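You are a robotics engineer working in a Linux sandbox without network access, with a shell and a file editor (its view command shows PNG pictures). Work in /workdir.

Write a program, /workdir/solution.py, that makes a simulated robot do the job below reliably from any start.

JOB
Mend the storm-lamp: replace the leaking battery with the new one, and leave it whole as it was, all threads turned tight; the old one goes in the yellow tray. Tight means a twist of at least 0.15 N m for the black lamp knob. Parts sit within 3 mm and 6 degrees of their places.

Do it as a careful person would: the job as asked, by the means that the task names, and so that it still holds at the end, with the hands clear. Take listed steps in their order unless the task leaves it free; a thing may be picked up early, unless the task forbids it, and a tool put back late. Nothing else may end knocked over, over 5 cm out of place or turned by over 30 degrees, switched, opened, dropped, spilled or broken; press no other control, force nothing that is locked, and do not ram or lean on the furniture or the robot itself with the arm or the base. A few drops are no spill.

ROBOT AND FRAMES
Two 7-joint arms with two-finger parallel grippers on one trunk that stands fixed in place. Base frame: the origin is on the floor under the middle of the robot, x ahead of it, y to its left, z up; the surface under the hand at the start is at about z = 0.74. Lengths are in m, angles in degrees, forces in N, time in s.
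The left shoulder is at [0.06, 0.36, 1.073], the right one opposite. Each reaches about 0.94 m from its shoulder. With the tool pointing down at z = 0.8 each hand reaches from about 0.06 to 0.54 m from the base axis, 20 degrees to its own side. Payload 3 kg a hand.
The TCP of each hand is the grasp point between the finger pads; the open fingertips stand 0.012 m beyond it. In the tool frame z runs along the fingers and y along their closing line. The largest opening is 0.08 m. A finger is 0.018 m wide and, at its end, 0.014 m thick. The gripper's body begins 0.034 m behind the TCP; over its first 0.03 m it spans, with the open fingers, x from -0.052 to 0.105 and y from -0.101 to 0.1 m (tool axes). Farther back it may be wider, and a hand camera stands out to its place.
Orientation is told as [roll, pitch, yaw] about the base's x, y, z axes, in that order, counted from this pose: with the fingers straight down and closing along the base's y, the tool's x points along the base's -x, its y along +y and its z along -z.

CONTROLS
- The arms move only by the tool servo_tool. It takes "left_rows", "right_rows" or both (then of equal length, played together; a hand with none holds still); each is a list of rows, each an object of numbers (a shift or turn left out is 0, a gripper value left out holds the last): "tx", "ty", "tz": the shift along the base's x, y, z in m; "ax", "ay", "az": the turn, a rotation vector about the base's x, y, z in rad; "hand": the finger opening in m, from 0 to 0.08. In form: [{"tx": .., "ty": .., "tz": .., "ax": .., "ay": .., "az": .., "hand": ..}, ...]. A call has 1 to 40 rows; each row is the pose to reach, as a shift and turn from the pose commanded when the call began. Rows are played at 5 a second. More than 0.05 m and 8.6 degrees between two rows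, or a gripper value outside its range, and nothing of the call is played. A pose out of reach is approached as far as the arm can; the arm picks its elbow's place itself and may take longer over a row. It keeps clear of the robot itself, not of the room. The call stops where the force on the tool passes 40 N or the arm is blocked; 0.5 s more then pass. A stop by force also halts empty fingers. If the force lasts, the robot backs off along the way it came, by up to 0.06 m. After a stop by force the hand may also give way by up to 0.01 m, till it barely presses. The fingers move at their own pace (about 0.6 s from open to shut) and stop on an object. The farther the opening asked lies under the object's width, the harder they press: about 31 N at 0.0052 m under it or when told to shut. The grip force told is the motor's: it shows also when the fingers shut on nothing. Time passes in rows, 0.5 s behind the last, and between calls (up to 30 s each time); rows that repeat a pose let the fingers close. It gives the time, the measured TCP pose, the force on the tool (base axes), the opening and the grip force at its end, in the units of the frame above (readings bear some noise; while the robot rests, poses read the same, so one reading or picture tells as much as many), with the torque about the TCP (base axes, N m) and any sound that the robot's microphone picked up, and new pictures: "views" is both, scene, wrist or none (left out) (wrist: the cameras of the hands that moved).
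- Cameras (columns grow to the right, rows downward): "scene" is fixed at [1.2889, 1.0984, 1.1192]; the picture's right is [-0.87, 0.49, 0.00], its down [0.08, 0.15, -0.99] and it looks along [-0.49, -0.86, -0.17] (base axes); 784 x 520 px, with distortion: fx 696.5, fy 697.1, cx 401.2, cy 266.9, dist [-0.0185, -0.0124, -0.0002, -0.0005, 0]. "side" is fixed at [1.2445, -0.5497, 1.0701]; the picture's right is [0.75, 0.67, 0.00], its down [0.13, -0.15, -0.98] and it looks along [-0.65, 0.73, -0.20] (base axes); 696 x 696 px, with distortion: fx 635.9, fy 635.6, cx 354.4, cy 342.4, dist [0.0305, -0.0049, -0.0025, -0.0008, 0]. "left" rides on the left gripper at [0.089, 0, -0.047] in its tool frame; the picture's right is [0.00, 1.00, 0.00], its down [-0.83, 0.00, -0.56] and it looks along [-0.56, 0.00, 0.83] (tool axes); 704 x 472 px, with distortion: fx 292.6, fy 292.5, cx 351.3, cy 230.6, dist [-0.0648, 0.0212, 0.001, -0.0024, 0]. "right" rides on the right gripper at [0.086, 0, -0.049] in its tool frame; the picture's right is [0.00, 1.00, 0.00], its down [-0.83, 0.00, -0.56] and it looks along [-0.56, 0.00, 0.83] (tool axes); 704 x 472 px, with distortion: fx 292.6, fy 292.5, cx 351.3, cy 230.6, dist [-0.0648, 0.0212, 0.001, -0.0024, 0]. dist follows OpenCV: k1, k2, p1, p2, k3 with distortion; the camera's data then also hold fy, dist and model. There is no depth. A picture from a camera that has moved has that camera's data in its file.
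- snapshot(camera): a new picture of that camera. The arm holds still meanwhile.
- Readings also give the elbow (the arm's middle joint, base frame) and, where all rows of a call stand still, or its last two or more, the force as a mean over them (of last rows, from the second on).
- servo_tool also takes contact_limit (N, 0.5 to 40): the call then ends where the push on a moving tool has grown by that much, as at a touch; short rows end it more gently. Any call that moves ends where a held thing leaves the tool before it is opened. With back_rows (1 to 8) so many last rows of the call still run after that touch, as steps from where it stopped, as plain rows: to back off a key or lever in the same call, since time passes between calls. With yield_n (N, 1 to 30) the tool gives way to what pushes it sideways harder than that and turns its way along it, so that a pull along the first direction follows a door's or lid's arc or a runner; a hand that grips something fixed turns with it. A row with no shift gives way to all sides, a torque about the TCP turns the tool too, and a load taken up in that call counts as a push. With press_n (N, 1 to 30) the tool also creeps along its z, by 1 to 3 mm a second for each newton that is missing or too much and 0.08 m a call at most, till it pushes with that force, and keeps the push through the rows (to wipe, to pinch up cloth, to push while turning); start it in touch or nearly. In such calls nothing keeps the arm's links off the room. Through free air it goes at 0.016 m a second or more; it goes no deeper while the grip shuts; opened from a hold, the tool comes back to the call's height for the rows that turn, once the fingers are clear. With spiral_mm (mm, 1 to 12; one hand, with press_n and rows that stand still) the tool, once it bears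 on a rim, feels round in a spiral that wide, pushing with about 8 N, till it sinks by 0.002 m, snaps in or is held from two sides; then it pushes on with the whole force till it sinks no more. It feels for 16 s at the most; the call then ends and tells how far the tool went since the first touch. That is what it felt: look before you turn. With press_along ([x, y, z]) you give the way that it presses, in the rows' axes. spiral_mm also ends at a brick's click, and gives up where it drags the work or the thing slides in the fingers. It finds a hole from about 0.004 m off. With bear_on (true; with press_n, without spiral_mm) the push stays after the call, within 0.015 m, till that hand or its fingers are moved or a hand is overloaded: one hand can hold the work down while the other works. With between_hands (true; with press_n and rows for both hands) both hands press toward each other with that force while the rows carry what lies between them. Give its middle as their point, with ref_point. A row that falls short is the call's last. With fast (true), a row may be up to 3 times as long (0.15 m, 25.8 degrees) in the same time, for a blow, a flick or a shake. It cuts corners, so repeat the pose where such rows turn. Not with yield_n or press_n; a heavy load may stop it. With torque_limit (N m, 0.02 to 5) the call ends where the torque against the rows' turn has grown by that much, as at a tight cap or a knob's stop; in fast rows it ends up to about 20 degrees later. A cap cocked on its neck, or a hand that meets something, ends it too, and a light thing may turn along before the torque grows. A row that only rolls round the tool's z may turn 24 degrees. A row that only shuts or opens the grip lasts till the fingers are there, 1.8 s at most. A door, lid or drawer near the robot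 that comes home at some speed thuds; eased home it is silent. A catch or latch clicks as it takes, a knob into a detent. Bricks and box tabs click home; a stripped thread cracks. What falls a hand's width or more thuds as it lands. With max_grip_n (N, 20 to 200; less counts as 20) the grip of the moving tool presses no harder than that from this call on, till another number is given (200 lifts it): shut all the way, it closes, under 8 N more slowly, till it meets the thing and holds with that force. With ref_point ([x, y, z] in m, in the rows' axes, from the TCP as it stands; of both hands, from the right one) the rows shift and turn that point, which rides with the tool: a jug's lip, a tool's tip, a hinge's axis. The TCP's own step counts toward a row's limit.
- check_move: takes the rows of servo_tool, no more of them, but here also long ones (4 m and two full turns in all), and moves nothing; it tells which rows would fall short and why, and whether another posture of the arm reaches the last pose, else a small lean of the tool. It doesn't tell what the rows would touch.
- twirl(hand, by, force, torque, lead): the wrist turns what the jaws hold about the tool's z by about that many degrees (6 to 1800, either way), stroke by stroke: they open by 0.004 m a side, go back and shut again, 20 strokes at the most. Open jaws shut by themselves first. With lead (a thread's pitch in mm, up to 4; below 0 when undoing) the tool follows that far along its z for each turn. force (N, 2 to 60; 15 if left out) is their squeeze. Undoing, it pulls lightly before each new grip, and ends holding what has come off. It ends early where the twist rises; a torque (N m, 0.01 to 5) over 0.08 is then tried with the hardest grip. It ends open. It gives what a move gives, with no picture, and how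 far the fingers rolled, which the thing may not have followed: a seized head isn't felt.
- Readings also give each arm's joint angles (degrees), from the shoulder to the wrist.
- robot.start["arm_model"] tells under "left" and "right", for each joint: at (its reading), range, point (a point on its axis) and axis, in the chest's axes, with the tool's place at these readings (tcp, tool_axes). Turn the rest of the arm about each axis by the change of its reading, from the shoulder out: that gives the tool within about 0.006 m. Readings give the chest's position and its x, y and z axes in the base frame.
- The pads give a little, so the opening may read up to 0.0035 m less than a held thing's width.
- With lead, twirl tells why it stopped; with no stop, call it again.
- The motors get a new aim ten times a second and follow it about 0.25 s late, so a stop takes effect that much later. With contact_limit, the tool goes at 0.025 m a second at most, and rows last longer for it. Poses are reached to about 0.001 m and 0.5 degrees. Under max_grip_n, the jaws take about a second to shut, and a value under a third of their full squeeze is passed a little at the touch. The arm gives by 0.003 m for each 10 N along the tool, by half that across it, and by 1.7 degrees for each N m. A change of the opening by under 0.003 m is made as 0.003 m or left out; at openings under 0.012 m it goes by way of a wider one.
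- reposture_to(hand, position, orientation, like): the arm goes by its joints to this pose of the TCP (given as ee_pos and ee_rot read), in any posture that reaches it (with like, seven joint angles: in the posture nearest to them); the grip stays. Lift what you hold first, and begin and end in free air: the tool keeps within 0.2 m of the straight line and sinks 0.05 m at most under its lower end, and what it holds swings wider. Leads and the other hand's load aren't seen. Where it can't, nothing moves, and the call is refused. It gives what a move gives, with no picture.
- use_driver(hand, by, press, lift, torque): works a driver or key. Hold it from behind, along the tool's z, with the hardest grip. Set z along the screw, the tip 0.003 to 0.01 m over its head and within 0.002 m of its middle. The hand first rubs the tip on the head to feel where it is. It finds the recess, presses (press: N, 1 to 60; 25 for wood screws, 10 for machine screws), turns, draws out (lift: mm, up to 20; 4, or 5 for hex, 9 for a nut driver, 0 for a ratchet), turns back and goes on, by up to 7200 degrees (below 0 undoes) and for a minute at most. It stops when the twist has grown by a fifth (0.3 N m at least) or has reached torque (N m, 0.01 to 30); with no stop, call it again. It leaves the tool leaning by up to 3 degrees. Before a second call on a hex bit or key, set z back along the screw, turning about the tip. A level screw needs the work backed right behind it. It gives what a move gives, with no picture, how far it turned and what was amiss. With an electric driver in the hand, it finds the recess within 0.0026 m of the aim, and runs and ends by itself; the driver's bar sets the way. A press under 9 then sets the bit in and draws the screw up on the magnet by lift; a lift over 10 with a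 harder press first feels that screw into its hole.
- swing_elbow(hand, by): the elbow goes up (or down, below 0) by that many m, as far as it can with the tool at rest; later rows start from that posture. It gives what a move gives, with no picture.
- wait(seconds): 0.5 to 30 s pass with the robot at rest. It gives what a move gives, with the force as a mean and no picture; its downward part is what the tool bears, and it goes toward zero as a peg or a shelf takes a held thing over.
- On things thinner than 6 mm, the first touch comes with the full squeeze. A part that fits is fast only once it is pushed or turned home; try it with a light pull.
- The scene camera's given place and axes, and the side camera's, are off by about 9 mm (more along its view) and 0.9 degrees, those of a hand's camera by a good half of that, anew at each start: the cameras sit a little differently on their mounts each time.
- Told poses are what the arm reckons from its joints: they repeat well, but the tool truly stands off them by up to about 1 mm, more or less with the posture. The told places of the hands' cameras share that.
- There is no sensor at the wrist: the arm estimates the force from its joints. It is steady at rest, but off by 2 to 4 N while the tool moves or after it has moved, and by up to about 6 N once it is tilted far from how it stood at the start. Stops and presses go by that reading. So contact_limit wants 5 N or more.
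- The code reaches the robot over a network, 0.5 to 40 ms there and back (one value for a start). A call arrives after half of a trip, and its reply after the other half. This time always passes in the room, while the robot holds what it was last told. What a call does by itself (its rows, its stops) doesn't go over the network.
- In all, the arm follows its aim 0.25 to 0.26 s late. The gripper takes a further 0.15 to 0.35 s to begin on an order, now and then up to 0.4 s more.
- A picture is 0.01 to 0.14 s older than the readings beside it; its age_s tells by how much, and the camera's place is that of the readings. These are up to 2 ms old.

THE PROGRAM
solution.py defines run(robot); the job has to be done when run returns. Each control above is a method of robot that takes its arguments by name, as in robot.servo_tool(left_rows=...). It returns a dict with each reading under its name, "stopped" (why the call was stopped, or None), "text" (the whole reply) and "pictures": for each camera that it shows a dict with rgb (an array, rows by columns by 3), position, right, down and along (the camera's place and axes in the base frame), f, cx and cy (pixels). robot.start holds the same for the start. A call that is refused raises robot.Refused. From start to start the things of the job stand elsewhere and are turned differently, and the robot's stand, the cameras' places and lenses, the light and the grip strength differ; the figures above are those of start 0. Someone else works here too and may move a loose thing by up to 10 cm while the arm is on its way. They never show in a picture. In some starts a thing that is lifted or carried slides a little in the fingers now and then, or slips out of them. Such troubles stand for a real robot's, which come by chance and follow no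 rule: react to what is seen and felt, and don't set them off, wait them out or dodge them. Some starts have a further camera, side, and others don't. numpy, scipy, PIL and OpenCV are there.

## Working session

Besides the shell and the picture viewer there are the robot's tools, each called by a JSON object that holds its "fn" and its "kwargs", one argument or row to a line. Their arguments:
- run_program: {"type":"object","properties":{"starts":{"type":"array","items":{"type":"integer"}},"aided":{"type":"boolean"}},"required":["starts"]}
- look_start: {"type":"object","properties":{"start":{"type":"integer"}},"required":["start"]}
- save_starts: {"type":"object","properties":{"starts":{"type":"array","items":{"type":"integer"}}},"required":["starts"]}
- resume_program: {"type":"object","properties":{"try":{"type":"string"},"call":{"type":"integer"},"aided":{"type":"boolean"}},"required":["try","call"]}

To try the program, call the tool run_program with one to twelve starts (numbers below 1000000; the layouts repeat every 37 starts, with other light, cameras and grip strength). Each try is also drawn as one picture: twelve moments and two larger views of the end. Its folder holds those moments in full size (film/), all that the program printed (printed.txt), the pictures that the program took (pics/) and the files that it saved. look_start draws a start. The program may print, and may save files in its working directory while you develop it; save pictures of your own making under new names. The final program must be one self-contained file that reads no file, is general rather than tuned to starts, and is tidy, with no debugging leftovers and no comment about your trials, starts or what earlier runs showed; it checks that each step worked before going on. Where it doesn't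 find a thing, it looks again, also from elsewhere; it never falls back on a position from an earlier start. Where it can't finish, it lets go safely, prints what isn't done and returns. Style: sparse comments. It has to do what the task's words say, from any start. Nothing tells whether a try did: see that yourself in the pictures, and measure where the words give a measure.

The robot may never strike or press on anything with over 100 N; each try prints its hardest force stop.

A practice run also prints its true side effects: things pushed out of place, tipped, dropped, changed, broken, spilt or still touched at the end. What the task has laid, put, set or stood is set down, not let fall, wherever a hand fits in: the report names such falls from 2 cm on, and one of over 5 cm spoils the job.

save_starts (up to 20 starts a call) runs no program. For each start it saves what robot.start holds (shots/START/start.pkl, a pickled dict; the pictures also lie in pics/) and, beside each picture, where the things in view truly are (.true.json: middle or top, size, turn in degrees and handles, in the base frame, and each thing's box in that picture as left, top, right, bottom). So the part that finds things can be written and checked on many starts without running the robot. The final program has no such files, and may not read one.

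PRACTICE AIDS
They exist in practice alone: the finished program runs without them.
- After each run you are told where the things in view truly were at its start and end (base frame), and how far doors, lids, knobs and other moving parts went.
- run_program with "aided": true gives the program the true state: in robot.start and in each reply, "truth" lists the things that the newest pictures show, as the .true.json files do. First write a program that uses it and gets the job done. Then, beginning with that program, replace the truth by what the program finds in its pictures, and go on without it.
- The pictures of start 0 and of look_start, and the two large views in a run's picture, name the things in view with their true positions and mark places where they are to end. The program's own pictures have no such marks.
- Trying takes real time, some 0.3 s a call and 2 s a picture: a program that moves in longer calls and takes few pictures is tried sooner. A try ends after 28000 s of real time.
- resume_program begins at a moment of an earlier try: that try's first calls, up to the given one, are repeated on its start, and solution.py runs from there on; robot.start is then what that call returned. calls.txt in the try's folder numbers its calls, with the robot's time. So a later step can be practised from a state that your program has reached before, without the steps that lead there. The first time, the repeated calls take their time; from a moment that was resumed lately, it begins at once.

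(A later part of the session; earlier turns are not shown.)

```bash
cd /workdir && cat src/60_job.py
```

```text
# ---------------------------------------------------------------- grips and places

# rest: how the thing stands on its place when it is put down with this grip.
Grip = namedtuple("Grip", "pose width force cost rest", defaults=[np.eye(4)])
# The height at which a thing is taken, its widths there, the squeeze, and how far the hand may lean from its axis.
HANDLES = {"knob": (0.017, [0.028], 200, 180), "hood": (0.0338, [0.03], 200, 12), "globe": (0.06, [0.058], 20, 50),
           "housing": (0.076, [0.024], 200, 50), "base": (0.168, [0.006], 200, 0),
           "old battery": (0.021, [0.04, 0.026], 200, 180), "new battery": (0.021, [0.04, 0.026], 200, 180)}
LOWEST_GRIP = 0.018


def grips_on(name, leans):
    height, widths, force, _ = HANDLES[name]
    return [Grip(pose(height * UP, tool(yaw, lean)), width, force, abs(lean - leans[0]) / (60 if len(widths) == 1 else 200))
            for lean in leans for yaw, width in zip(range(0, 360, 15 if len(widths) == 1 else 90), itertools.cycle(widths))]


def righting_grips(body):
    """Grips from above on a thing however it lies.

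    A turn about the closing line stands it up, or nearer to that; failing that, it is moved as it lies.
    """
    grips, tipped = [], tilt(body.pose)
    lowest = body.foot + (LOWEST_GRIP if body.foot < TABLE + 0.012 else 0.027)
    for grip in grips_on(body.name, range(-180, 180, 10)):
        at, own = body.pose @ grip.pose, lean_of(grip.pose)
        if abs(at[2, 1]) > 0.45 or not -50 < lean_of(at) < 54 or abs(own) > HANDLES[body.name][3] + 1:
            continue
        held = inverse(body.pose) @ raised(at, max(lowest - at[2, 3], 0))
        slant = np.clip(own, -31, 50) - own
        if abs(slant) < max(23, tipped - 70):
            rest, cost = body.shape.lying(rotmat(np.radians(slant) * held[:3, 1])), abs(slant) / 50
        else:
            rest, cost = body.shape.lying(body.pose[:3, :3]), 3
        grips.append(grip._replace(pose=held, cost=cost + abs(lean_of(at)) / 150 + abs(at[2, 1]),
                                   rest=raised(rest, max(LOWEST_GRIP - (rest @ held)[2, 3], 0))))
    return grips


TOP_GRIPS = grips_on("new battery", [0, 15, -15, 30, -30, 45])
POCKET_GRIP = Grip(pose((0.003, 0, 0.026), tool(180, -35)), 0.04, 200, 0)
# Grips that keep the hand off the rod.
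GRIPS = {"knob": grips_on("knob", [0, 8, -8, 24]), "hood": grips_on("hood", [0, 12, -12]), "globe": grips_on("globe", [38]),
         "housing": grips_on("housing", [38]), "base": grips_on("base", [0, 8, -8]),
         "old battery": [POCKET_GRIP], "new battery": [POCKET_GRIP]}
# How far a held part stays over the rod, and from how far back the camera sees the lamp past it.
OVER_ROD = {"knob": (0.012, 0.0), "hood": (0.012, 0.04), "globe": (0.025, 0.05), "housing": (0.025, 0.09)}
NUDGES = ([pose()] * 3 + [pose(p) for p in 0.0015 * circle(4)] + [turned(pose(), yaw) for yaw in (3, -3)]
          + [pose(p) for p in 0.003 * circle(6)])


class Place(namedtuple("Place", "T support rise back sweep cost", defaults=[None, 0.06, 0.0, 0, 0.0])):
    """Where a thing stands. The hand comes from back behind it, sinks by rise, and may then roll by sweep."""

    @property
    def pose(self):
        return self.support.pose @ self.T if self.support else self.T

    def line(self, grip):
        at = self.pose @ grip
        above = shifted(at, self.rise * unit(UP - at[2, 1] * at[:3, 1]))
        rolled = [turned(at, self.sweep * k / 3) for k in (1, 2, 3) if self.sweep]
        return [shifted(above, -self.back * unit(at[:3, 0] * [1, 1, 0])), above, at] + rolled


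class Handler:
    """Takes things and puts them down."""

    def __init__(self, robot):
        self.scene = Scene(robot)
        self.things, self.stack = self.scene.bodies, self.scene.stack

    def on_lamp(self, name, T, cost=0.0):
        """The place of a part that sits at T on the base."""
        if name in OVER_ROD:
            over, back = OVER_ROD[name]
            return Place(T, self.things["base"], max(ROD_TOP + over - T[2, 3], 0.019), back, cost=cost)
        rise, back = (0.04, 0) if name == "base" else (0.1, -0.045)
        return Place(T, self.things["base"], rise, back, cost=cost)

    def place_of(self, name, sweep=0):
        if name not in ("base", *self.stack):
            return Place(pose(), self.things[name])
        return self.on_lamp(name, self.stack.get(name, pose()), -abs(sweep) / 400)._replace(sweep=sweep)

    def is_lamp(self, place):
        return place.support is self.things["base"]

    def skip(self, name, place):
        return ("table", name, "base", *self.stack) if self.is_lamp(place) else ("table", name)

    def effort(self, arm, name, place, grip):
        return place.cost + arm.cost(place.line(grip.pose), self.skip(name, place), min(grip.width + FINGER_ROOM, 0.08))

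    def best_place(self, arm, name, grip, places, most=np.inf):
        """The least effort below most with which a gripped thing goes on one of the places, and that place."""
        choice = None
        for tried, place in enumerate(sorted(places, key=lambda place: place.cost)):
            if place.cost + 0.15 + 0.002 * tried >= most:
                break
            place = place._replace(T=place.T @ grip.rest)
            effort = self.effort(arm, name, place, grip)
            if effort < most:
                most, choice = effort, place
        return most, choice

    def plan(self, arm, name, grips, places=None, sweeps=(0,)):
        """The best grip, the way to take the thing with it, and the best of the places to put it."""
        picks, least = [], np.inf
        ways = itertools.product(grips, [self.place_of(name, sweep) for sweep in sweeps])
        for grip, here in sorted(ways, key=lambda way: way[0].cost + way[1].cost):
            if places is not None or grip.cost + here.cost + 0.1 < least:
                picks.append((grip.cost + self.effort(arm, name, here, grip), grip, here))
                least = min(least, picks[-1][0])
        picks = sorted((pick for pick in picks if pick[0] < np.inf), key=lambda pick: pick[0])
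        if picks and places is None:
            return (*picks[0][1:], None)
        best, choice = np.inf, None
        for rank, (spent, grip, here) in enumerate(picks):
            effort, there = self.best_place(arm, name, grip, places[:40000 // len(picks)], best - spent - 0.02 * rank)
            if there:
                best, choice = spent + effort, (grip, here, there)
        if choice is None:
            raise Trouble(f"the {arm.side} arm can't move the {name} where it has to go",
                          None if name in ("base", *self.stack) else self.things[name])
        return choice

    def seize(self, name, grips, places=lambda: None, sweeps=(0,)):
        """Shut the fingers on a thing; tell the grip, the way back from it and the place chosen for it."""
        arm, body = self.scene.arm, self.things[name]
        lay = tilt(body.pose)
        for attempt in range(6):
            grip, here, there = self.plan(arm, name, grips, places(), sweeps)
            opening = min(grip.width + FINGER_ROOM, 0.08)
            arm.set_fingers(opening)
            arm.travel(here.line(grip.pose), self.skip(name, here), opening)
            before, view = body.pose, arm.look()
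            moved = self.scene.track(body, view)
            if name == "new battery" and name not in self.stack:
                self.scene.read_print(body, [view])
            if abs(tilt(body.pose) - lay) > 30:
                break
            if moved > 0.015 or askew(before, body.pose) > 10:
                continue
            _, above, at = here.line(grip.pose)[:3]
            arm.glide(above)
            if arm.feel_way(at) and (self.scene.confirm(body, arm.look()) or attempt and moved < 0.002):
                arm.feel_way(here.pose @ grip.pose)
                if arm.grasp(grip.width, grip.force):
                    return grip, here, there
                arm.set_fingers(opening)
            self.withdraw(here)
        raise Trouble(f"the {name} could not be gripped", None if name in ("base", *self.stack) else body)

    def withdraw(self, place):
        """Leave a place by the way that leads to it."""
        arm = self.scene.arm
        back, above, _ = Place(arm.pose, None, place.rise, place.back).line(pose())
        if not arm.feel_way(above, limit=12) and apart(arm.pose, above) > 0.006:
            raise Trouble(f"the {arm.side} hand is caught on its way up")
        if place.back < 0:
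            arm.glide(back)

    def lift(self, body, grip, place):
        """Lift a gripped thing clear; put it down again if it sticks or the lamp comes along."""
        arm, start, seat = self.scene.arm, self.scene.arm.pose, self.stack.pop(body.name, None)
        arm.hold(body, grip.pose)
        try:
            if seat is not None and body.name in ("knob", "old battery"):
                arm.feel_way(raised(start, 0.008), 0.002, limit=15)
                if arm.touching or self.scene.lamp_rise(arm.look(), 0.007) > 0.003:
                    raise Trouble(f"the {body.name} does not come off")
            self.withdraw(place._replace(rise=start[2, 3] + place.rise - arm.pose[2, 3]))
        except Trouble:
            if arm.held:
                arm.feel_way(start, 0.002)
                arm.release()
                if seat is not None:
                    self.stack[body.name] = seat
                    self.scene.restack()
            raise
        slide = self.scene.check_hold(arm, arm.look())
        if slide > 0.004:
            arm.rise_to(arm.pose[2, 3] + slide)

    def lower(self, place):
        """Bring the held thing down on its place, feeling for it and trying again beside a miss."""
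        arm, body = self.scene.arm, self.scene.arm.held
        for nudge in NUDGES if self.is_lamp(place) else NUDGES[:3]:
            arm.travel(place.line(inverse(arm.in_hand)), self.skip(body.name, place))
            view = arm.look()
            slide = self.scene.check_hold(arm, view)
            if place.support and self.scene.track(place.support, view) > 0.015:
                continue
            if slide > 0.004:
                arm.rise_to(arm.pose[2, 3] + slide)
            _, above, at = place.line(nudge @ inverse(arm.in_hand))[:3]
            arm.glide(above)
            if arm.feel_way(raised(at, 0.012)):
                arm.feel_way(raised(at, -0.001), 0.002)
            if arm.pose[2, 3] - at[2, 3] < (0.008 if arm.touching and not self.is_lamp(place) else 0.003):
                return
            self.withdraw(place._replace(rise=above[2, 3] - arm.pose[2, 3]))
        self.scene.shun(place.pose[:2, 3])
        raise Trouble(f"the {body.name} does not go into its place")

    def put(self, place):
        arm, body = self.scene.arm, self.scene.arm.held
        self.lower(place)
        arm.release()
        body.pose = place.pose
        if self.is_lamp(place):
            self.scene.stack_up(body)
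        self.withdraw(place)
        if tilt(body.pose) > 1:
            self.scene.search(body)
        else:
            self.scene.track(body, arm.look())

    def transfer(self, arm, name, grips, places):
        self.scene.use(arm)
        grip, here, there = self.seize(name, grips, places)
        self.lift(self.things[name], grip, here)
        self.put(there)


# ---------------------------------------------------------------- the job

MOST_TURNS, LEAST_TWIST, TWIST_NOISE = 14, 0.17, 0.1
SWEEPS = (270, 180, 120)
TRIES = 4


class Job(Handler):
    def __init__(self, robot):
        super().__init__(robot)
        self.start = robot.start
        self.near = self.astray = None
        self.reserved = np.zeros((0, 4))

    # ---- where things go meanwhile

    def table_places(self, name, arms, reserved=()):
        spots, cost = self.scene.free_spots(self.things[name], reserved)
        reach = np.max([norm(spots[:, :2] - arm.kin.shoulder[:2]) for arm in arms], 0)
        cost += 0.8 * norm(spots[:, :2] - self.things["base"].xy) + 3 * np.maximum(reach - 0.7, 0)
        return [Place(pose(spots[i], rot("z", yaw)), cost=cost[i])
                for i in np.argsort(cost)[:150] for yaw in range(0, 360, 45)]

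    def parking(self, name):
        return self.table_places(name, [self.near, self.scene.arm], self.reserved if name in SEATS else ())

    def choose_bench(self, name, *ends):
        """A place where a battery changes between the grip for the pocket and a grip from above, to or from the ends."""
        arms = [self.near, *map(self.scene.closest, ends)]
        best, bench = np.inf, None
        for tried, place in enumerate(self.table_places(name, arms)):
            if place.cost + 0.4 + 0.001 * tried >= best:
                break
            total = self.effort(self.near, name, place, POCKET_GRIP)
            for arm in dict.fromkeys(arms):
                least = np.inf
                for grip in TOP_GRIPS:
                    if total + grip.cost < best and grip.cost + 0.2 < least:
                        least = min(least, grip.cost + self.effort(arm, name, place, grip) - place.cost)
                total += least
            if total < best:
                best, bench = total, place
        if bench is None:
            raise Trouble("there is no room on the table to hand the batteries over")
        return bench

    def pocket(self, turn=0):
        return self.on_lamp("old battery", turned(pose(), turn) @ self.scene.seat("old battery"))

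    def pocket_turn(self):
        """By how much the base had best be turned for the hand to get at the pocket."""
        costs = {yaw: self.effort(self.near, "old battery", self.pocket(yaw), POCKET_GRIP) for yaw in range(-180, 180, 10)}
        return min(costs, key=lambda yaw: 0.4 * (yaw != 0) * ("pocket" in self.stack) + abs(yaw) / 2000
                   + np.mean([min(costs[wrap(yaw + slip)], 2) for slip in (-10, 0, 0, 10)]) + costs[yaw] / 2)

    def reserve_room(self):
        """Note where the hands will be for the batteries, so that no part is parked there."""
        parts = {name: self.things.pop(name) for name in self.stack}
        try:
            pocket, bench = self.pocket(self.pocket_turn()), self.choose_bench("new battery", "new battery", "tray")
        finally:
            self.things.update(parts)
        hand = self.near.hand_spheres(0.062)
        self.reserved = np.vstack(
            [np.column_stack([apply(T, hand[:, :3]), hand[:, 3] + 0.025]) for place in (pocket, bench)
             for T in place.line(POCKET_GRIP.pose)]
            + [(*T[:2, 3], TABLE + 0.09, 0.125) for T in (bench.pose, self.things["tray"].pose, self.things["new battery"].pose)])

    # ---- the knob

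    def stroke(self, degrees, step, press, **options):
        """The hand presses down as it turns, or the lamp would turn along or rock."""
        self.scene.arm.roll(degrees, step, press_n=press, press_along=[0, 0, -1], **options)
        return self.scene.arm.torque[2]

    def wind_back(self, grip, sweep, axis):
        """Let go of the knob, roll back and grip it anew; tell how far it stands over its seat.

        The hand keeps to its axis while the knob is near it, so that the lamp doesn't wander.
        """
        arm = self.scene.arm
        arm.set_fingers(grip.width + FINGER_ROOM)
        arm.roll(-sweep)
        lift = self.scene.knob_lift(arm.look())
        target = apply(self.things["knob"].pose, grip.pose[:3, 3])
        off = axis - target[:2]
        target[:2] += unit(off) * min(norm(off), 0.003)
        arm.glide(pose(target, tool(heading(arm.pose), lean_of(grip.pose))))
        if not arm.grasp(grip.width):
            raise Trouble("the knob is not between the fingers")
        return lift

    def unscrew(self):
        self.scene.use(self.near)
        grip, here, _ = self.seize("knob", GRIPS["knob"], sweeps=SWEEPS)
        axis, lifts = self.things["knob"].xy, [0.0]
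        for count in itertools.count(1):
            if lifts[-1] < PITCH / 2:
                self.stroke(here.sweep, 8, min(15 + 5 * count, 30))
            else:
                self.stroke(here.sweep, 15, 10)
            turns = count * here.sweep / 360
            if turns > THREAD / PITCH + 0.3 and lifts[-1] > THREAD - PITCH or turns > MOST_TURNS:
                break
            lifts.append(self.wind_back(grip, here.sweep, axis))
        self.near.release()
        self.near.rise_to(self.things["knob"].pose[2, 3] + 0.042)

    def twist_home(self, sweep, loose):
        """Turn the knob on in short steps; tell whether it got tight. Twists read while it ran free go into loose."""
        rising = []
        while sweep < -2 or rising and sweep < 12:
            step = -3 if rising else -12
            rising.append(self.stroke(step, 4, 20))
            sweep -= step
            twist = np.mean(rising[-9:]) - np.median(loose)
            if twist < LEAST_TWIST:
                loose += rising
                rising = []
            elif len(rising) > 4 and twist > LEAST_TWIST + 2.4 * TWIST_NOISE / np.sqrt(len(rising[-9:])):
                return True
        return False

    def tighten(self):
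        arm = self.scene.use(self.near)
        grip, here, _ = self.seize("knob", GRIPS["knob"], sweeps=[-sweep for sweep in SWEEPS])
        axis, lift, loose = self.things["knob"].xy, self.stack["knob"][2, 3] - SEATS["knob"][2, 3], [0.0]
        for count in range(1, MOST_TURNS * 360 // -here.sweep):
            start = heading(arm.pose)
            if min(lift, THREAD + PITCH * (count * here.sweep / 360 + 1.5)) > (1.1 - here.sweep / 360) * PITCH:
                loose.append(self.stroke(here.sweep, 15, 20, torque_limit=0.5))
            elif self.twist_home(here.sweep, loose):
                arm.release()
                arm.rise_to(self.things["knob"].pose[2, 3] + 0.042)
                if self.scene.knob_lift(arm.look()) > 0.003:
                    raise Trouble("the knob is tight before it is down")
                return
            lift = self.wind_back(grip, 30 - (start - heading(arm.pose) + 30) % 360, axis)
        raise Trouble("the knob does not get tight")

    # ---- the steps; each may be begun anew

    def take_stock(self):
        scene = self.scene
        views = [View(self.start["pictures"][arm.side], arm) for arm in scene.arms if self.near is None]
        for arm in scene.arms:
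            arm.glide(raised(arm.pose, max(1.15 - arm.pose[2, 3], 0.002)), 0.045)
        first, scene.arm = sorted(scene.arms, key=lambda arm: abs(arm.pose[1, 3]))
        self.near = scene.use(first)
        views += scene.survey(SURVEYS[0])
        scene.find("base", views)
        scene.find("leaflet", views)
        scene.floor = TABLE + 0.15
        near = self.near = scene.use(scene.closest("base"))
        grip, here, _ = self.plan(near, "knob", GRIPS["knob"], sweeps=SWEEPS)
        for part in (1, 0.5, 0):
            near.travel([near.eased(raised(turned(here.pose @ grip.pose, part * here.sweep), 0.05))])
            views.append(near.look())
        for arm in sorted(scene.arms, key=lambda arm: arm is not near):
            for reach in (30, 6) if arm is near else (12,):
                fit(scene.lamp, [v for v in views if v.arm is arm], [], SLIDING if arm is near else FIXED, reach, calibrate=True)
            arm.doubt = 0.002
        scene.locate(self.things["leaflet"], views)
        scene.find("tray", views)
        scene.discover("board", views)
        scene.find("new battery", views)
        map_table(scene, views)
        self.reserve_room()

    def take_off(self, name):
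        if name == "knob" and name in self.stack:
            self.unscrew()
        if name in self.stack:
            self.transfer(self.near, name, GRIPS[name], partial(self.parking, name))

    def turn_base(self, goal):
        arm, base = self.scene.use(self.near), self.things["base"]
        for _ in range(5):
            by = wrap(goal - heading(base.pose))
            if abs(by) < 4:
                return
            grip, here, _ = self.seize("base", GRIPS["base"], sweeps=(by, by / 2))
            start = arm.pose
            arm.feel_way(raised(start, 0.004), 0.002, limit=15)
            arm.roll(here.sweep, 8)
            arm.feel_way(raised(arm.pose, -0.0045), 0.002, limit=12)
            base.pose = turned(base.pose, heading(arm.pose) - heading(start))
            self.scene.restack()
            arm.release()
            self.withdraw(here)
            self.scene.track(base, arm.look())
        raise Trouble("the base could not be turned")

    def open_pocket(self):
        arm, base = self.scene.use(self.near), self.things["base"]
        for side in range(4):
            if "pocket" in self.stack:
                return self.turn_base(heading(base.pose) + self.pocket_turn())
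            options = [pose(base.pose[:3, 3] + 0.23 * UP, tool(yaw + 15 * side, 20)) for yaw in range(0, 360, 60)]
            arm.travel([min(options, key=lambda T: arm.cost([T]))])
            view = arm.look()
            if self.scene.track(base, view) < np.inf:
                self.scene.find_pocket(view)
        raise Trouble("the old battery is not to be seen")

    def to_bench(self, name, *ends):
        bench = self.choose_bench(name, name, *ends)
        if name in self.stack:
            self.transfer(self.near, name, [POCKET_GRIP], lambda: [bench])
        else:
            self.transfer(self.scene.closest(name), name, TOP_GRIPS,
                          lambda: [Place(turned(bench.pose, yaw), cost=abs(yaw) / 100) for yaw in range(-180, 180, 15)])

    def discard(self):
        name, tray = "old battery", self.things["tray"]
        self.to_bench(name, "tray")
        self.transfer(self.scene.closest("tray"), name, TOP_GRIPS,
                      lambda: [Place(pose(TRAY_FLOOR * UP, rot("z", yaw)), tray) for yaw in range(0, 360, 15)])
        if norm(self.things[name].xy - tray.xy) > 0.03:
            raise Trouble("the old battery is not in the tray", self.things[name])

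    def insert(self):
        name = "new battery"
        if name in self.stack:
            return
        for _ in range(3):
            self.to_bench(name)
            if self.effort(self.near, name, self.place_of(name), POCKET_GRIP) < 0.8:
                break
        self.transfer(self.near, name, [POCKET_GRIP], lambda: [self.pocket()])

    def mount(self, name):
        if name not in self.stack:
            self.transfer(self.near, name, GRIPS[name],
                          lambda: [self.on_lamp(name, turned(self.scene.seat(name), yaw), 1.0 * (yaw != 0 and name != "knob"))
                                   for yaw in range(0, 360, 30)])

    def steps(self):
        return [("finding the things", self.take_stock),
                *((f"taking the {name} off", partial(self.take_off, name)) for name in reversed(SEATS)),
                ("getting at the old battery", self.open_pocket),
                ("putting the old battery in the tray", self.discard),
                ("putting the new battery in", self.insert),
                ("turning the base back", partial(self.turn_base, 0)),
                *((f"putting the {name} back", partial(self.mount, name)) for name in SEATS),
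                ("tightening the knob", self.tighten),
                ("taking the hands away", self.rest)]

    def rest(self):
        for arm in (self.scene.arm, *self.scene.arms):
            arm.rest()

    # ---- after trouble

    def free_hand(self):
        """Stand what the hand holds on the table, and get the hand clear."""
        arm = self.scene.arm
        if not arm.held:
            return arm.back_off()
        name = arm.held.name
        _, place = self.best_place(arm, name, Grip(inverse(arm.in_hand), arm.held_width, 0, 0), self.parking(name))
        if place is None:
            raise Trouble(f"there is no room for the {name}")
        self.put(place)

    def stow(self, body):
        """Find a thing and stand it upright on a new free place, a quarter turn at a time."""
        self.scene.search(body)
        for _ in range(5):
            name, here = body.name, self.place_of(body.name)
            grips = GRIPS[name] if name in self.stack else righting_grips(body)
            arm = min(self.scene.arms, key=lambda arm: 0.5 * (arm is not self.near) + min(
                (grip.cost + self.effort(arm, name, here, grip) for grip in grips), default=np.inf))
            self.scene.shun(body.xy)
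            self.transfer(arm, name, grips, partial(self.parking, name))
            if tilt(body.pose) < 10:
                body.pose = upright(*body.xy, heading(body.pose))
                return
        raise Trouble(f"the {body.name} could not be stood up", body)

    def insist(self, step):
        """Do a step; after trouble, put things right and begin it anew."""
        for attempt in range(TRIES):
            try:
                if attempt:
                    self.free_hand()
                if self.astray:
                    self.stow(self.astray)
                    self.astray = None
                return step()
            except Trouble as trouble:
                if attempt == TRIES - 1:
                    raise
                self.astray = trouble.body or self.astray

    def give_up(self):
        arm = self.scene.arm
        with suppress(Exception):
            self.free_hand()
        with suppress(Exception):
            if arm.held:
                arm.feel_way(raised(arm.pose, TABLE - arm.held.foot))
                arm.release()
            arm.back_off()
            self.rest()


def run(robot):
    job = Job(robot)
    steps = job.steps()
    for done, (_, step) in enumerate(steps):
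        try:
            job.insist(step)
        except Exception as trouble:
            job.give_up()
            print(f"Stopped because {trouble}. Not done: {', '.join(title for title, _ in steps[done:])}.")
            return
    print("The lamp is whole and tight with the new battery in it; the old one is in the tray.")
```

```bash
cd /workdir && cat dev/h_log.py dev/x_stress.py dev/ev.sh dev/lg.sh dev/res.py dev/ed.py dev/vlib.py dev/fl.py; ls runs | tail -12
```

```text
# ======== dev harness
import pickle, sys, time, traceback
np.set_printoptions(precision=1, suppress=True, linewidth=200)
NAMES={'storm lamp base':'base','red lamp housing':'housing','frosted lamp globe':'globe','red lamp hood':'hood','black lamp knob':'knob','leaking battery':'old battery','new battery':'new battery','yellow tray':'tray','storm lamp leaflet':'leaflet','battery board':'board'}
LOG=dict(shots=[],truth={},t=0,n=0)
OUT=open('log.txt','w'); _print=print
def say(*a): _print(f"[{LOG['n']} {LOG['t']:.0f}s]",*a,file=OUT,flush=True)
def tell(*a): say(*a); _print(f"[{LOG['n']} {LOG['t']:.0f}s]",*a)
def print(*a): tell(str(a[0])[:110 if 'Stopped' in a[0] else 17])
def callers(k=3):
    f=sys._getframe(2); out=[]
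    while f and len(out)<k:
        if not f.f_code.co_name.startswith(('<','w_','call')): out.append(f.f_code.co_name)
        f=f.f_back
    return '<'.join(out)
class Spy:
    def __init__(s,r): s.r=r; s.Refused=r.Refused; s.start=r.start
    def __getattr__(s,name):
        def call(**k):
            try: r=getattr(s.r,name)(**k)
            except s.r.Refused as e: say('REFUSED',name,callers(4),e); raise
            LOG['n']+=1
            LOG['t']=r.get('t',LOG['t'])
            if name=='snapshot': LOG['truth']={NAMES[t['name']]:t for t in r.get('truth') or [] if t['name'] in NAMES}; LOG['pic']=r['pictures'][k['camera']]
            else:
                ex=[x for x in r['text'].split('\n') if x.strip() and not x.startswith(('t:','left_','right_','chest')) and 'joints allow' not in x and not x.startswith('stops so far')]
                side=k.get('hand') or ('left' if 'left_rows' in k else 'right')
                ex=[x[-110:] for x in ex if not x.startswith('stopped in row')]
                if r['stopped'] or ex or ('press_n' in k and r['stopped']): say(callers(4).replace('servo<',''),(r['stopped'] or '').replace('stopped in ','').replace('the force on the tool changed by as much as was asked','CONTACT').replace('the torque grew by the amount asked','TORQUE').split(';')[0][:80],ex,r[side+'_ee_pos'],r[side+'_ee_rot'],'F',r[side+'_force'],'Tz',r[side+'_wrist_torque'][2],'o',r[side+'_opening'],r[side+'_joint angles'] if ex else '')
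                if any('lean' in x for x in ex): tell('LEANT',ex[0])
            return r
        return call
def off(b):
    t=LOG['truth'].get(b.name)
    if b.name=='base' and t and 'pocket' in SEATS_NOW(): return f"base {(apply(b.pose,t['size'][2]/2*UP)-t['centre'])*1000} pocket yaw {wrap(heading(b.pose@SEATS_NOW()['pocket'])-t['yaw']):.0f}"
    if not t: return f'{b.name} ?'
    return f"{b.name} {(apply(b.pose,t['size'][2]/2*UP)-t['centre'])*1000} yaw {wrap(heading(b.pose)-t['yaw']):.0f} tilt {tilt(b.pose):.1f}/{t['tilt']}"
SEATS_NOW=lambda:LOG['job'].scene.stack
def wrap_method(cls,name):
    def deco(f):
        old=getattr(cls,name); setattr(cls,name,lambda *a,**k:f(old,*a,**k))
    return deco
@wrap_method(Job,'take_stock')
def w_stock(old,j): LOG['job']=j; old(j)
@wrap_method(Arm,'look')
def w_look(old,a):
    v=old(a); p=dict(LOG['pic']); p['rgb']=cv2.imencode('.png',np.asarray(p['rgb']))[1]
    LOG['shots'].append(dict(pic=p,n=LOG['n'],tag=callers(3),side=a.side,T=a.pose,opening=a.opening,mount=a.mount,held=a.held and a.held.name,bodies={n:b.pose for n,b in a.world.bodies.items()},stack=dict(a.world.stack),truth=LOG['truth']))
    return v
FITS=[]; _fit=fit
def fit(*a,**k):
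    q=_fit(*a,**k); FITS.append((round(float(q[0])),round(float(q[1]),2))); return q
@wrap_method(Scene,'locate')
def w_locate(old,s,b,views,*a):
    FITS.clear(); T=b.pose; t0=time.process_time(); r=old(s,b,views,*a)
    if 'knob_lift' not in callers(1) or not r: say('#%d'%(len(LOG['shots'])-1),callers(2),'' if r else 'NOT FOUND',f'moved {apart(T,b.pose)*1000:.1f}',off(b),max(FITS,default=0))
    return r
@wrap_method(Scene,'confirm')
def w_confirm(old,s,b,v):
    FITS.clear(); T=b.pose; r=old(s,b,v); say('#%d'%(len(LOG['shots'])-1),'confirm',r,f'moved {apart(T,b.pose)*1000:.1f}',off(b),FITS); return r
@wrap_method(Scene,'check_hold')
def w_hold(old,s,a,v):
    FITS.clear(); H=a.in_hand; r=old(s,a,v); D=inverse(H)@a.in_hand
    (tell if r>.004 else say)('#%d'%(len(LOG['shots'])-1),'hold',D[:3,3]*1000,np.degrees(rotvec(D[:3,:3])),off(a.held),FITS); return r
@wrap_method(Scene,'lamp_rise')
def w_rise(old,s,v,l):
    FITS.clear(); r=old(s,v,l); say('lamp_rise %.1f'%(r*1000),FITS); return r
@wrap_method(Scene,'knob_lift')
def w_lift(old,s,v):
    r=old(s,v); k,b=LOG['truth'].get('knob'),LOG['truth'].get('base'); say('lift %.2f'%(r*1000),k and (k['centre'][2],k['yaw']),b and (b['yaw'],b['tilt'])); return r
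@wrap_method(Job,'twist_home')
def w_twist(old,j,sw,loose):
    a=j.scene.arm; log=[]; r0=a.roll; idle=np.median(loose)
    def roll(*x,**k): r=r0(*x,**k); log.append('%.2f'%(a.torque[2]-idle)+'.'*(x[0]>-5)); return r
    a.roll=roll; r=old(j,sw,loose); del a.roll; say('twist',r,'idle %.2f'%idle,' '.join(log),'z',a.pose[2,3])
    if r: tell('tight',' '.join(log[-7:]))
    return r
@wrap_method(Scene,'locate_fallen')
def w_fallen(old,s,b,views,area):
    FITS.clear(); t0=time.process_time(); r=old(s,b,views,area); tell('#%d'%(len(LOG['shots'])-1),'fallen',r,len(views),off(b),b.name in s.stack,sorted(FITS,key=lambda f:-f[0]*f[1])[:1],'cpu %d'%(time.process_time()-t0)); return r
@wrap_method(Handler,'plan')
def w_plan(old,j,a,name,grips,*r,**k):
    t0=time.process_time(); g,h,t=old(j,a,name,grips,*r,**k); c=lambda p:round(float(j.effort(a,name,p,g)-p.cost),2)
    say('plan',a.side,name,'lean %d/%d'%(lean_of(g.pose),lean_of(h.pose@g.pose)),'sweep',h.sweep,c(h),t and (c(t),'tilt %d'%tilt(t.pose)),'cpu %d'%(time.process_time()-t0)); return g,h,t
_init=Trouble.__init__
def w_trouble(s,text,body=None): _init(s,text,body); tell('TROUBLE',LOG.get('title'),':',text,'<',callers(4)[:0],LOG['job'].scene.arm.pose[:3,3].round(2).tolist())
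Trouble.__init__=w_trouble
@wrap_method(Job,'give_up')
def w_give(old,j): traceback.print_exc(file=OUT); old(j)
@wrap_method(Scene,'find_pocket')
def w_pocket(old,s,v):
    FITS.clear(); r=old(s,v); say('pocket',r,FITS,r and off(s.bodies['old battery'])); return r
@wrap_method(Arm,'grasp')
def w_grasp(old,a,w,*r):
    ok=old(a,w,*r)
    if not ok or 'wind_back' not in callers(1): say('grasp',ok,a.opening,w)
    return ok
@wrap_method(Handler,'lower')
def w_lower(old,j,p):
    old(j,p); a=j.scene.arm; say('lowered',a.held.name,(a.held.pose[:3,3]-p.pose[:3,3])*1000,'F',a.force,'at',p.pose[:2,3].round(3).tolist())
STATES={}
def freeze(j):
    s=j.scene
    return pickle.dumps(dict(scene={k:v for k,v in vars(s).items() if k not in('bodies','arms','arm','stack')},stack=dict(s.stack),bodies={n:b.pose for n,b in j.things.items()},near=j.near and j.near.side,arm=s.arm.side,arms=[dict(mount=a.mount,doubt=a.doubt,held_width=a.held_width) for a in s.arms],reserved=j.reserved))
def thaw(j,blob):
    d=pickle.loads(blob); vars(j.scene).update(d['scene']); j.things.update({n:Body(n,T) for n,T in d['bodies'].items()}); j.reserved=d['reserved']; j.stack.clear(); j.stack.update(d['stack'])
    for a,s in zip(j.scene.arms,d['arms']):
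        vars(a).update(s)
        if a.side==d['near']: j.near=a
        if a.side==d['arm']: j.scene.arm=a
RESUME=None
@wrap_method(Job,'steps')
def w_steps(old,j):
    LOG['job']=j; steps=list(old(j)); first=0
    if RESUME:
        import base64,zlib; first=RESUME[0]; thaw(j,zlib.decompress(base64.b64decode(RESUME[1])))
    def logged(i,title,step):
        def go():
            if i not in STATES: STATES[i]=(LOG['n'],title,freeze(j))
            say('==',title); LOG['title']=title; return step()
        return go
    return [(t,logged(i,t,s)) for i,(t,s) in enumerate(steps) if i>=first]
_run=run
def run(robot):
    t0=time.process_time()
    try: _run(Spy(robot))
    except Exception as e: traceback.print_exc(file=OUT); tell('FAIL',LOG.get('title'),repr(e)); ERR=e
    else: ERR=None
    tell('end cpu',round(time.process_time()-t0)); pickle.dump(dict(shots=LOG['shots'],states=STATES),open('log.pkl','wb'))

# induced drops: each transfer loses its thing once, somewhere on the lift or over the place
STRESS=dict(done=set(),rng=None)
def let_slip(a):
    r=STRESS['rng']; v=r.normal(0,.0015,2)
    a.servo([{'tx':float(v[0]*i),'ty':float(v[1]*i),'hand':min(a.opening+.004,.08)} for i in (1,2)]); tell('drop',a.held.name,'z %.3f'%(a.held.foot-TABLE)); a.set_fingers(0)
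def due(j,phase):
    if STRESS['rng'] is None: STRESS['rng']=np.random.default_rng(int(1e4*abs(j.things['base'].xy[1]))+SEED)
    key=(LOG['title'],phase)
    if 'stow' in callers(8) or 'free_hand' in callers(8) or key in STRESS['done']: return False
    if STRESS['rng'].random()>(.6 if phase=='lift' else .25)*RATE: return False
    STRESS['done'].add(key); return True
@wrap_method(Handler,'withdraw')
def x_withdraw(old,j,p):
    a=j.scene.arm
    if a.held and 'lift' in callers(3) and due(j,'lift'):
        a.feel_way(raised(a.pose,p.rise*STRESS['rng'].uniform(.3,1)),limit=12); let_slip(a)
    old(j,p)
@wrap_method(Handler,'lower')
def x_lower(old,j,p):
    a=j.scene.arm
    if due(j,'over'):
        a.travel(p.line(inverse(a.in_hand)),j.skip(a.held.name,p)); let_slip(a)
    old(j,p)
SEED,RATE,TRIES=0,1,6
_tell=tell; tell=say
def print(*a): _tell(str(a[0])[:110 if 'Stopped' in a[0] else 17])
#!/bin/sh
# ev.sh run...: the notable events of runs
for r in "$@"; do echo "-- $r"; grep -E "drop |TROUBLE|fallen|Stopped|LEANT|REFUSED|Error|whole" /workdir/runs/$r/log.txt | grep -v "slipped out\|^    " | sed 's/TROUBLE [^:]*:/!!/; s/  */ /g; s/cpu [0-9]*//; s/ [0-9]*s\]/]/; s/yaw [-0-9]* //' | cut -c1-130; done
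#!/bin/sh
# lg.sh run from-pattern to-pattern
sed -n "/$2/,/$3/p" /workdir/runs/$1/log.txt | grep -v 'knob_lift<wind_back' | sed 's/servo_tool servo<//; s/ None \[\]//; s/\[(\([0-9]*, [0-9.]*\)).*\] (/(/; s/  */ /g' | cut -c1-${4:-150}
"""res.py run step [extra.py]: build solution.py that goes on from that step; prints the call to resume at"""
import sys,pickle,base64,zlib,subprocess
st=pickle.load(open(f'/workdir/runs/{sys.argv[1]}/log.pkl','rb'))['states']; i=int(sys.argv[2]); n,title,blob=st[i]
subprocess.run(['./build.sh','dev/h_log.py'],cwd='/workdir')
with open('/workdir/solution.py','a') as f:
    f.write(f'\nRESUME=({i},{base64.b64encode(zlib.compress(blob))!r})\n')
    for x in sys.argv[3:]: f.write(open('/workdir/dev/'+x).read())
print('call',n,title)
G,M,A,V,S,J,H=['/workdir/'+f for f in ('src/10_geometry.py','src/20_model.py','src/30_arm.py','src/40_vision.py','src/50_scene.py','src/60_job.py','dev/h_log.py')]
def sub(f,a,b):
    s=open(f).read(); assert s.count(a)==1,(f,a,s.count(a)); open(f,'w').write(s.replace(a,b))
def cut(f,a,b,new):
    s=open(f).read(); i=s.index(a); j=s.index(b,i) if b else len(s); open(f,'w').write(s[:i]+new+s[j:])
import sys,pickle,glob,re,time,os; sys.path[:0]=['/workdir','/workdir/dev']
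src=''.join(open(f).read() for f in sorted(glob.glob('/workdir/src/*.py'))); exec(compile(src,'src','exec'))
from db import layout
np.set_printoptions(precision=2,suppress=True,linewidth=200)
class FakeArm:
    def __init__(s,side): s.side=side; s.mount=np.eye(4); s.doubt=0.006
def load(run):
    d=pickle.load(open(f'/workdir/runs/{run}/shots.pkl','rb')); arms={s:FakeArm(s) for s in ('left','right')}; V=[]
    for sh in d['shots']:
        if sh['side'] not in arms: continue
        a=arms[sh['side']]; a.pose=sh['T']; a.opening=sh['opening']; v=View(sh['pic'],a); v.tag=sh['tag']; v.raw=sh['pic']['rgb']; v.shot=sh; V.append(v)
    return V,arms,layout(int(re.search(r'start(\d+)',run).group(1)))
def lamp(T,names=('housing','globe','hood','knob')): return [Body('base',T)]+[Body(n,T@SEATS[n]) for n in names]
def overlay(v,bodies,scene=(),scale=2,crop=None,gamma=0.7,fingers=False):
    im=(255*(v.raw[...,::-1]/255.)**gamma).astype(np.uint8); im=cv2.resize(im,None,fx=scale,fy=scale,interpolation=cv2.INTER_CUBIC); allp=[]
    if fingers:
        u,w=np.meshgrid(np.arange(0,704,4.),np.arange(0,472,4.)); n=cv2.undistortPoints(np.stack([u,w],-1).reshape(-1,1,2),np.array([[v.focal[0],0,v.centre[0]],[0,v.focal[1],v.centre[1]],[0,0,1]]),np.array(v.lens))[:,0]
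        P=apply(v.camera,np.column_stack([n,np.ones(len(n))])*0.3); h=~v.clear(P,[])
        for a,b in zip(u.ravel()[h],w.ravel()[h]): cv2.circle(im,(int(a*scale),int(b*scale)),1,(255,200,0),-1)
    for b in bodies:
        f=v.edges(b,[o for o in list(bodies)+list(scene) if o is not b],2)
        if not f: continue
        uv=v.project(f[0])[0]; m=(f[4]*np.exp(-0.5*(f[3]/0.8)**2)).sum(1); allp.append(uv)
        for p,k in zip(uv,m): cv2.circle(im,tuple(int(x) for x in ((p+0.5)*scale-0.5)*16),int(16*max(1,scale/2.5)),(0,255,0) if k>0.3 else (255,0,255),-1,cv2.LINE_AA,4)
    if crop:
        if allp:
            p=np.vstack(allp); c=(p.min(0)+p.max(0))/2*scale; h=max(np.ptp(p,axis=0).max()*scale/2*1.2,40)
        else: c=np.array([352,236])*scale; h=236*scale
        M=np.array([[crop/2/h,0,crop/2-c[0]*crop/2/h],[0,crop/2/h,crop/2-c[1]*crop/2/h]]); im=cv2.warpAffine(im,M,(crop,crop))
    return im
def sheet(ims,cols,out='/workdir/dev/m.png'):
    ims=list(ims)
    while len(ims)%cols: ims.append(np.zeros_like(ims[0]))
    cv2.imwrite(out,np.vstack([np.hstack(ims[i:i+cols]) for i in range(0,len(ims),cols)]))
RUNS=sorted(os.path.basename(os.path.dirname(f)) for f in glob.glob('/workdir/runs/01[89]_*/shots.pkl'))
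NAMES={'storm lamp base':'base','red lamp housing':'housing','frosted lamp globe':'globe','red lamp hood':'hood','black lamp knob':'knob','leaking battery':'old battery','new battery':'new battery','yellow tray':'tray','storm lamp leaflet':'leaflet','battery board':'board'}
def old7(names,arm=None):
    arm=arm or FakeArm('right'); V=[]
    for n in names:
        d=pickle.load(open(f'/workdir/dev/all/{n}.pkl','rb')); st=d['state']
        arm.pose=pose(st['right_ee_pos'],Rotation.from_euler('xyz',st['right_ee_rot'],degrees=True).as_matrix()@DOWN); arm.opening=st['right_opening']
        v=View(d['pic'],arm); v.raw=d['pic']['rgb']; v.tag=n; v.truth={NAMES[t['name']]:t for t in d['truth'] if t['name'] in NAMES}; V.append(v)
    return V,arm
def true_body(n,t): return Body(n,upright(t['centre'][0],t['centre'][1],t['yaw'],t['foot_top_z'][0]))
def logshots(run):
    d=pickle.load(open(f'/workdir/runs/{run}/log.pkl','rb'))['shots']
    def get(i):
        sh=d[i]; a=FakeArm(sh['side']); a.doubt=.002; a.mount=sh['mount']; a.pose=sh['T']; a.opening=sh['opening']; p=dict(sh['pic']); p['rgb']=cv2.imdecode(p['rgb'],1)
        v=View(p,a); v.raw=p['rgb']; v.shot=sh; v.bodies={n:Body(n,T) for n,T in sh['bodies'].items()}; v.truth=sh['truth']; return v
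    get.n=len(d); get.d=d; return get
def scene_of(v):
    s=Scene.__new__(Scene); World.__init__(s); s.floor=TABLE; s.bodies={n:Body(n,b.pose) for n,b in v.bodies.items()}; st=v.shot['stack']
    s.stack=dict(st) if isinstance(st,dict) else {n:inverse(s.bodies['base'].pose)@s.bodies[n].pose for n in st if n in s.bodies}; return s
"""fl.py run name last_shot [n]: locate_fallen on logged views"""
from vlib import *
def fl(run,name,last,n=3,show=True):
    g=logshots(run); V=[g(i) for i in range(last-n+1,last+1)]; s=scene_of(V[-1]); s.stack.pop(name,None); b=s.bodies[name]; t=[v.truth[name] for v in V if name in v.truth][-1]
    G=vars(sys.modules['vlib']); f0=G['fit']; L=[]
    def f(bs,*a,**k): q=f0(bs,*a,**k); L.append((round(float(q[0])),round(float(q[1]),2),round(float(tilt(bs[0].pose))))); return q
    G['fit']=f; t0=time.time(); ok=s.locate_fallen(b,V,around(b.xy,.2)); G['fit']=f0
    print(run,name,ok,(apply(b.pose,t['size'][2]/2*UP)-t['centre'])*1000,'tilt %.0f/%d'%(tilt(b.pose),t['tilt']),name in s.stack,sorted(L,key=lambda f:-f[0]*f[1])[:5],len(L),'%.1fs'%(time.time()-t0))
    return [overlay(v,[b],s.others(name),3,300) for v in V],s,b
if __name__=='__main__': sheet(fl(sys.argv[1],sys.argv[2],*map(int,sys.argv[3:]))[0],3)
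035_start65
036_start39
036_start42
036_start48
036_start56
036_start62
037_start38
037_start41
037_start43
037_start44
037_start47
037_start49
```

```bash
cd /workdir && cp -r src dev/src_037 && dev/ev.sh 037_start41 037_start49 037_start38; grep -n -B8 -m1 "can't reach" runs/037_start41/log.txt | cut -c1-220; grep -n -B8 -m1 "can't reach" runs/037_start49/log.txt | cut -c1-220
```

```text
-- 037_start41
[123] !! the left arm can't reach [0.6 0.5 0.8] < [0.69, 0.23, 0.95]
[123] !! there is no room for the knob < [0.69, 0.23, 0.95]
[123] !! there is no room for the knob < [0.69, 0.23, 0.95]
[123] !! there is no room for the knob < [0.69, 0.23, 0.95]
[123] !! there is no room for the knob < [0.69, 0.23, 0.95]
[123] !! there is no room for the knob < [0.69, 0.23, 0.95]
[123] !! there is no room for the knob < [0.69, 0.23, 0.95]
[131] Stopped because there is no room for the knob. Not done: taking the knob off, taking the hood off, taking the 
-- 037_start49
[124] drop knob z 0.060
[137] #25 fallen True 3 knob [-0.8 0.3 -0.1] tilt 69.6/68 False [(61, 0.72)] 
[170] #32 fallen True 3 knob [ 1. 0.2 -0.1] tilt 69.0/68 False [(86, 0.72)] 
[200] #39 fallen True 3 knob [ 0.5 -0.2 0.5] tilt 0.0/0 False [(73, 0.95)] 
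[211] drop hood z 0.193
[221] #44 fallen True 3 hood [ 0.6 -0.2 0.5] tilt 0.0/0 True [(265, 0.84)] 
[263] drop globe z 0.060
[274] #56 fallen True 3 globe [0.5 0.9 0.5] tilt 0.0/0 False [(298, 0.7)] 
[346] !! the left arm can't reach [ 0.4 -0.1 0.8] < [0.78, 0.19, 0.89]
[346] !! there is no room for the old battery < [0.78, 0.19, 0.89]
[346] !! there is no room for the old battery < [0.78, 0.19, 0.89]
[346] !! there is no room for the old battery < [0.78, 0.19, 0.89]
[346] !! there is no room for the old battery < [0.78, 0.19, 0.89]
[346] !! there is no room for the old battery < [0.78, 0.19, 0.89]
[346] !! there is no room for the old battery < [0.78, 0.19, 0.89]
[355] Stopped because there is no room for the old battery. Not done: putting the old battery in the tray, putting t
-- 037_start38
[124] drop knob z 0.191
[149] drop hood z 0.158
[162] #29 fallen True 3 hood [ 0.5 -0.3 0.5] tilt 0.0/0 True [(311, 0.95)] 
[191] drop globe z 0.201
[204] #39 fallen True 3 globe [ 1.5 0.5 -0.4] tilt 1.0/0 True [(164, 0.67)] 
[235] drop housing z 0.111
[249] #49 fallen True 3 housing [0.2 0.1 0. ] tilt 0.0/0 True [(350, 0.9)] 
[305] drop old battery z 0.107
[319] #64 fallen True 3 old battery [ 1.1 0. -0. ] tilt 0.0/0 True [(80, 0.98)] 
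[404] drop new battery z 0.019
[430] !! the new battery does not go into its place < [0.69, 0.37, 0.84]
[454] !! the new battery does not go into its place < [0.74, 0.01, 0.84]
[477] !! the new battery does not go into its place < [0.71, 0.03, 0.84]
[499] !! the new battery does not go into its place < [0.74, -0.03, 0.84]
[520] !! the new battery does not go into its place < [0.71, -0.02, 0.84]
[544] !! the new battery does not go into its place < [0.67, 0.32, 0.84]
[568] !! the new battery does not go into its place < [0.78, 0.01, 0.84]
[578] Stopped because the new battery does not go into its place. Not done: putting the new battery in, turning the 
20-[93 157s] lift 5.71 (0.929, -174.0) (96.0, 0)
21-[101 170s] lift 6.31 (0.929, 96.0) (97.0, 0)
22-[108 182s] plan left knob lean 0/0 sweep 0 0.46 (0.21, 'tilt 0') cpu 0
23-[114 191s] #19 track<seize  moved 0.3 knob [-0.5  1.1  0.8] yaw -6 tilt 0.0/0 (247, 0.75)
24-[117 193s] #20 confirm True moved 0.2 knob [-0.3  1.   0.8] yaw -6 tilt 0.0/0 [(262, 0.72)]
25-[119 196s] grasp True 0.0281 0.028
26-[121 197s] lamp_rise 0.2 [(207, 0.81), (207, 0.81)]
27-[123 199s] #22 hold [0.  1.1 2.6] [-1.   0.3  0. ] knob [0.8 2.3 1.8] yaw -7 tilt 0.8/0 [(48, 0.68), (15, 0.23), (10, 0.16), (11, 0.16), (7, 0.11)]
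28:[123 199s] TROUBLE taking the knob off : the left arm can't reach [0.6 0.5 0.8] <  [0.69, 0.23, 0.95]
102-[332 578s] #70 track<turn_base  moved 0.5 base [ 0.4 -0.4 -0. ] pocket yaw -1 (218, 0.84)
103-[332 578s] == putting the old battery in the tray
104-[332 578s] plan left old battery lean -35/-35 sweep 0 0.14 (0.06, 'tilt 0') cpu 0
105-[336 583s] #71 track<seize  moved 0.2 old battery [-0.3 -0.7 -0. ] yaw -1 tilt 0.0/0 (189, 0.67)
106-[339 591s] #72 confirm True moved 0.1 old battery [-0.3 -0.6 -0. ] yaw -1 tilt 0.0/0 [(131, 0.58)]
107-[341 593s] grasp True 0.04 0.04
108-[343 594s] lamp_rise -0.4 [(110, 0.56), (39, 0.22)]
109-[346 600s] #74 hold [0.5 0.3 0.6] [ 0.2 -1.4  0. ] old battery [ 0.3 -0.2 -0.5] yaw -1 tilt 1.5/0 [(61, 0.95), (35, 0.48), (30, 0.38), (36, 0.36), (34, 0.36)]
110:[346 600s] TROUBLE putting the old battery in the tray : the left arm can't reach [ 0.4 -0.1  0.8] <  [0.78, 0.19, 0.89]
```

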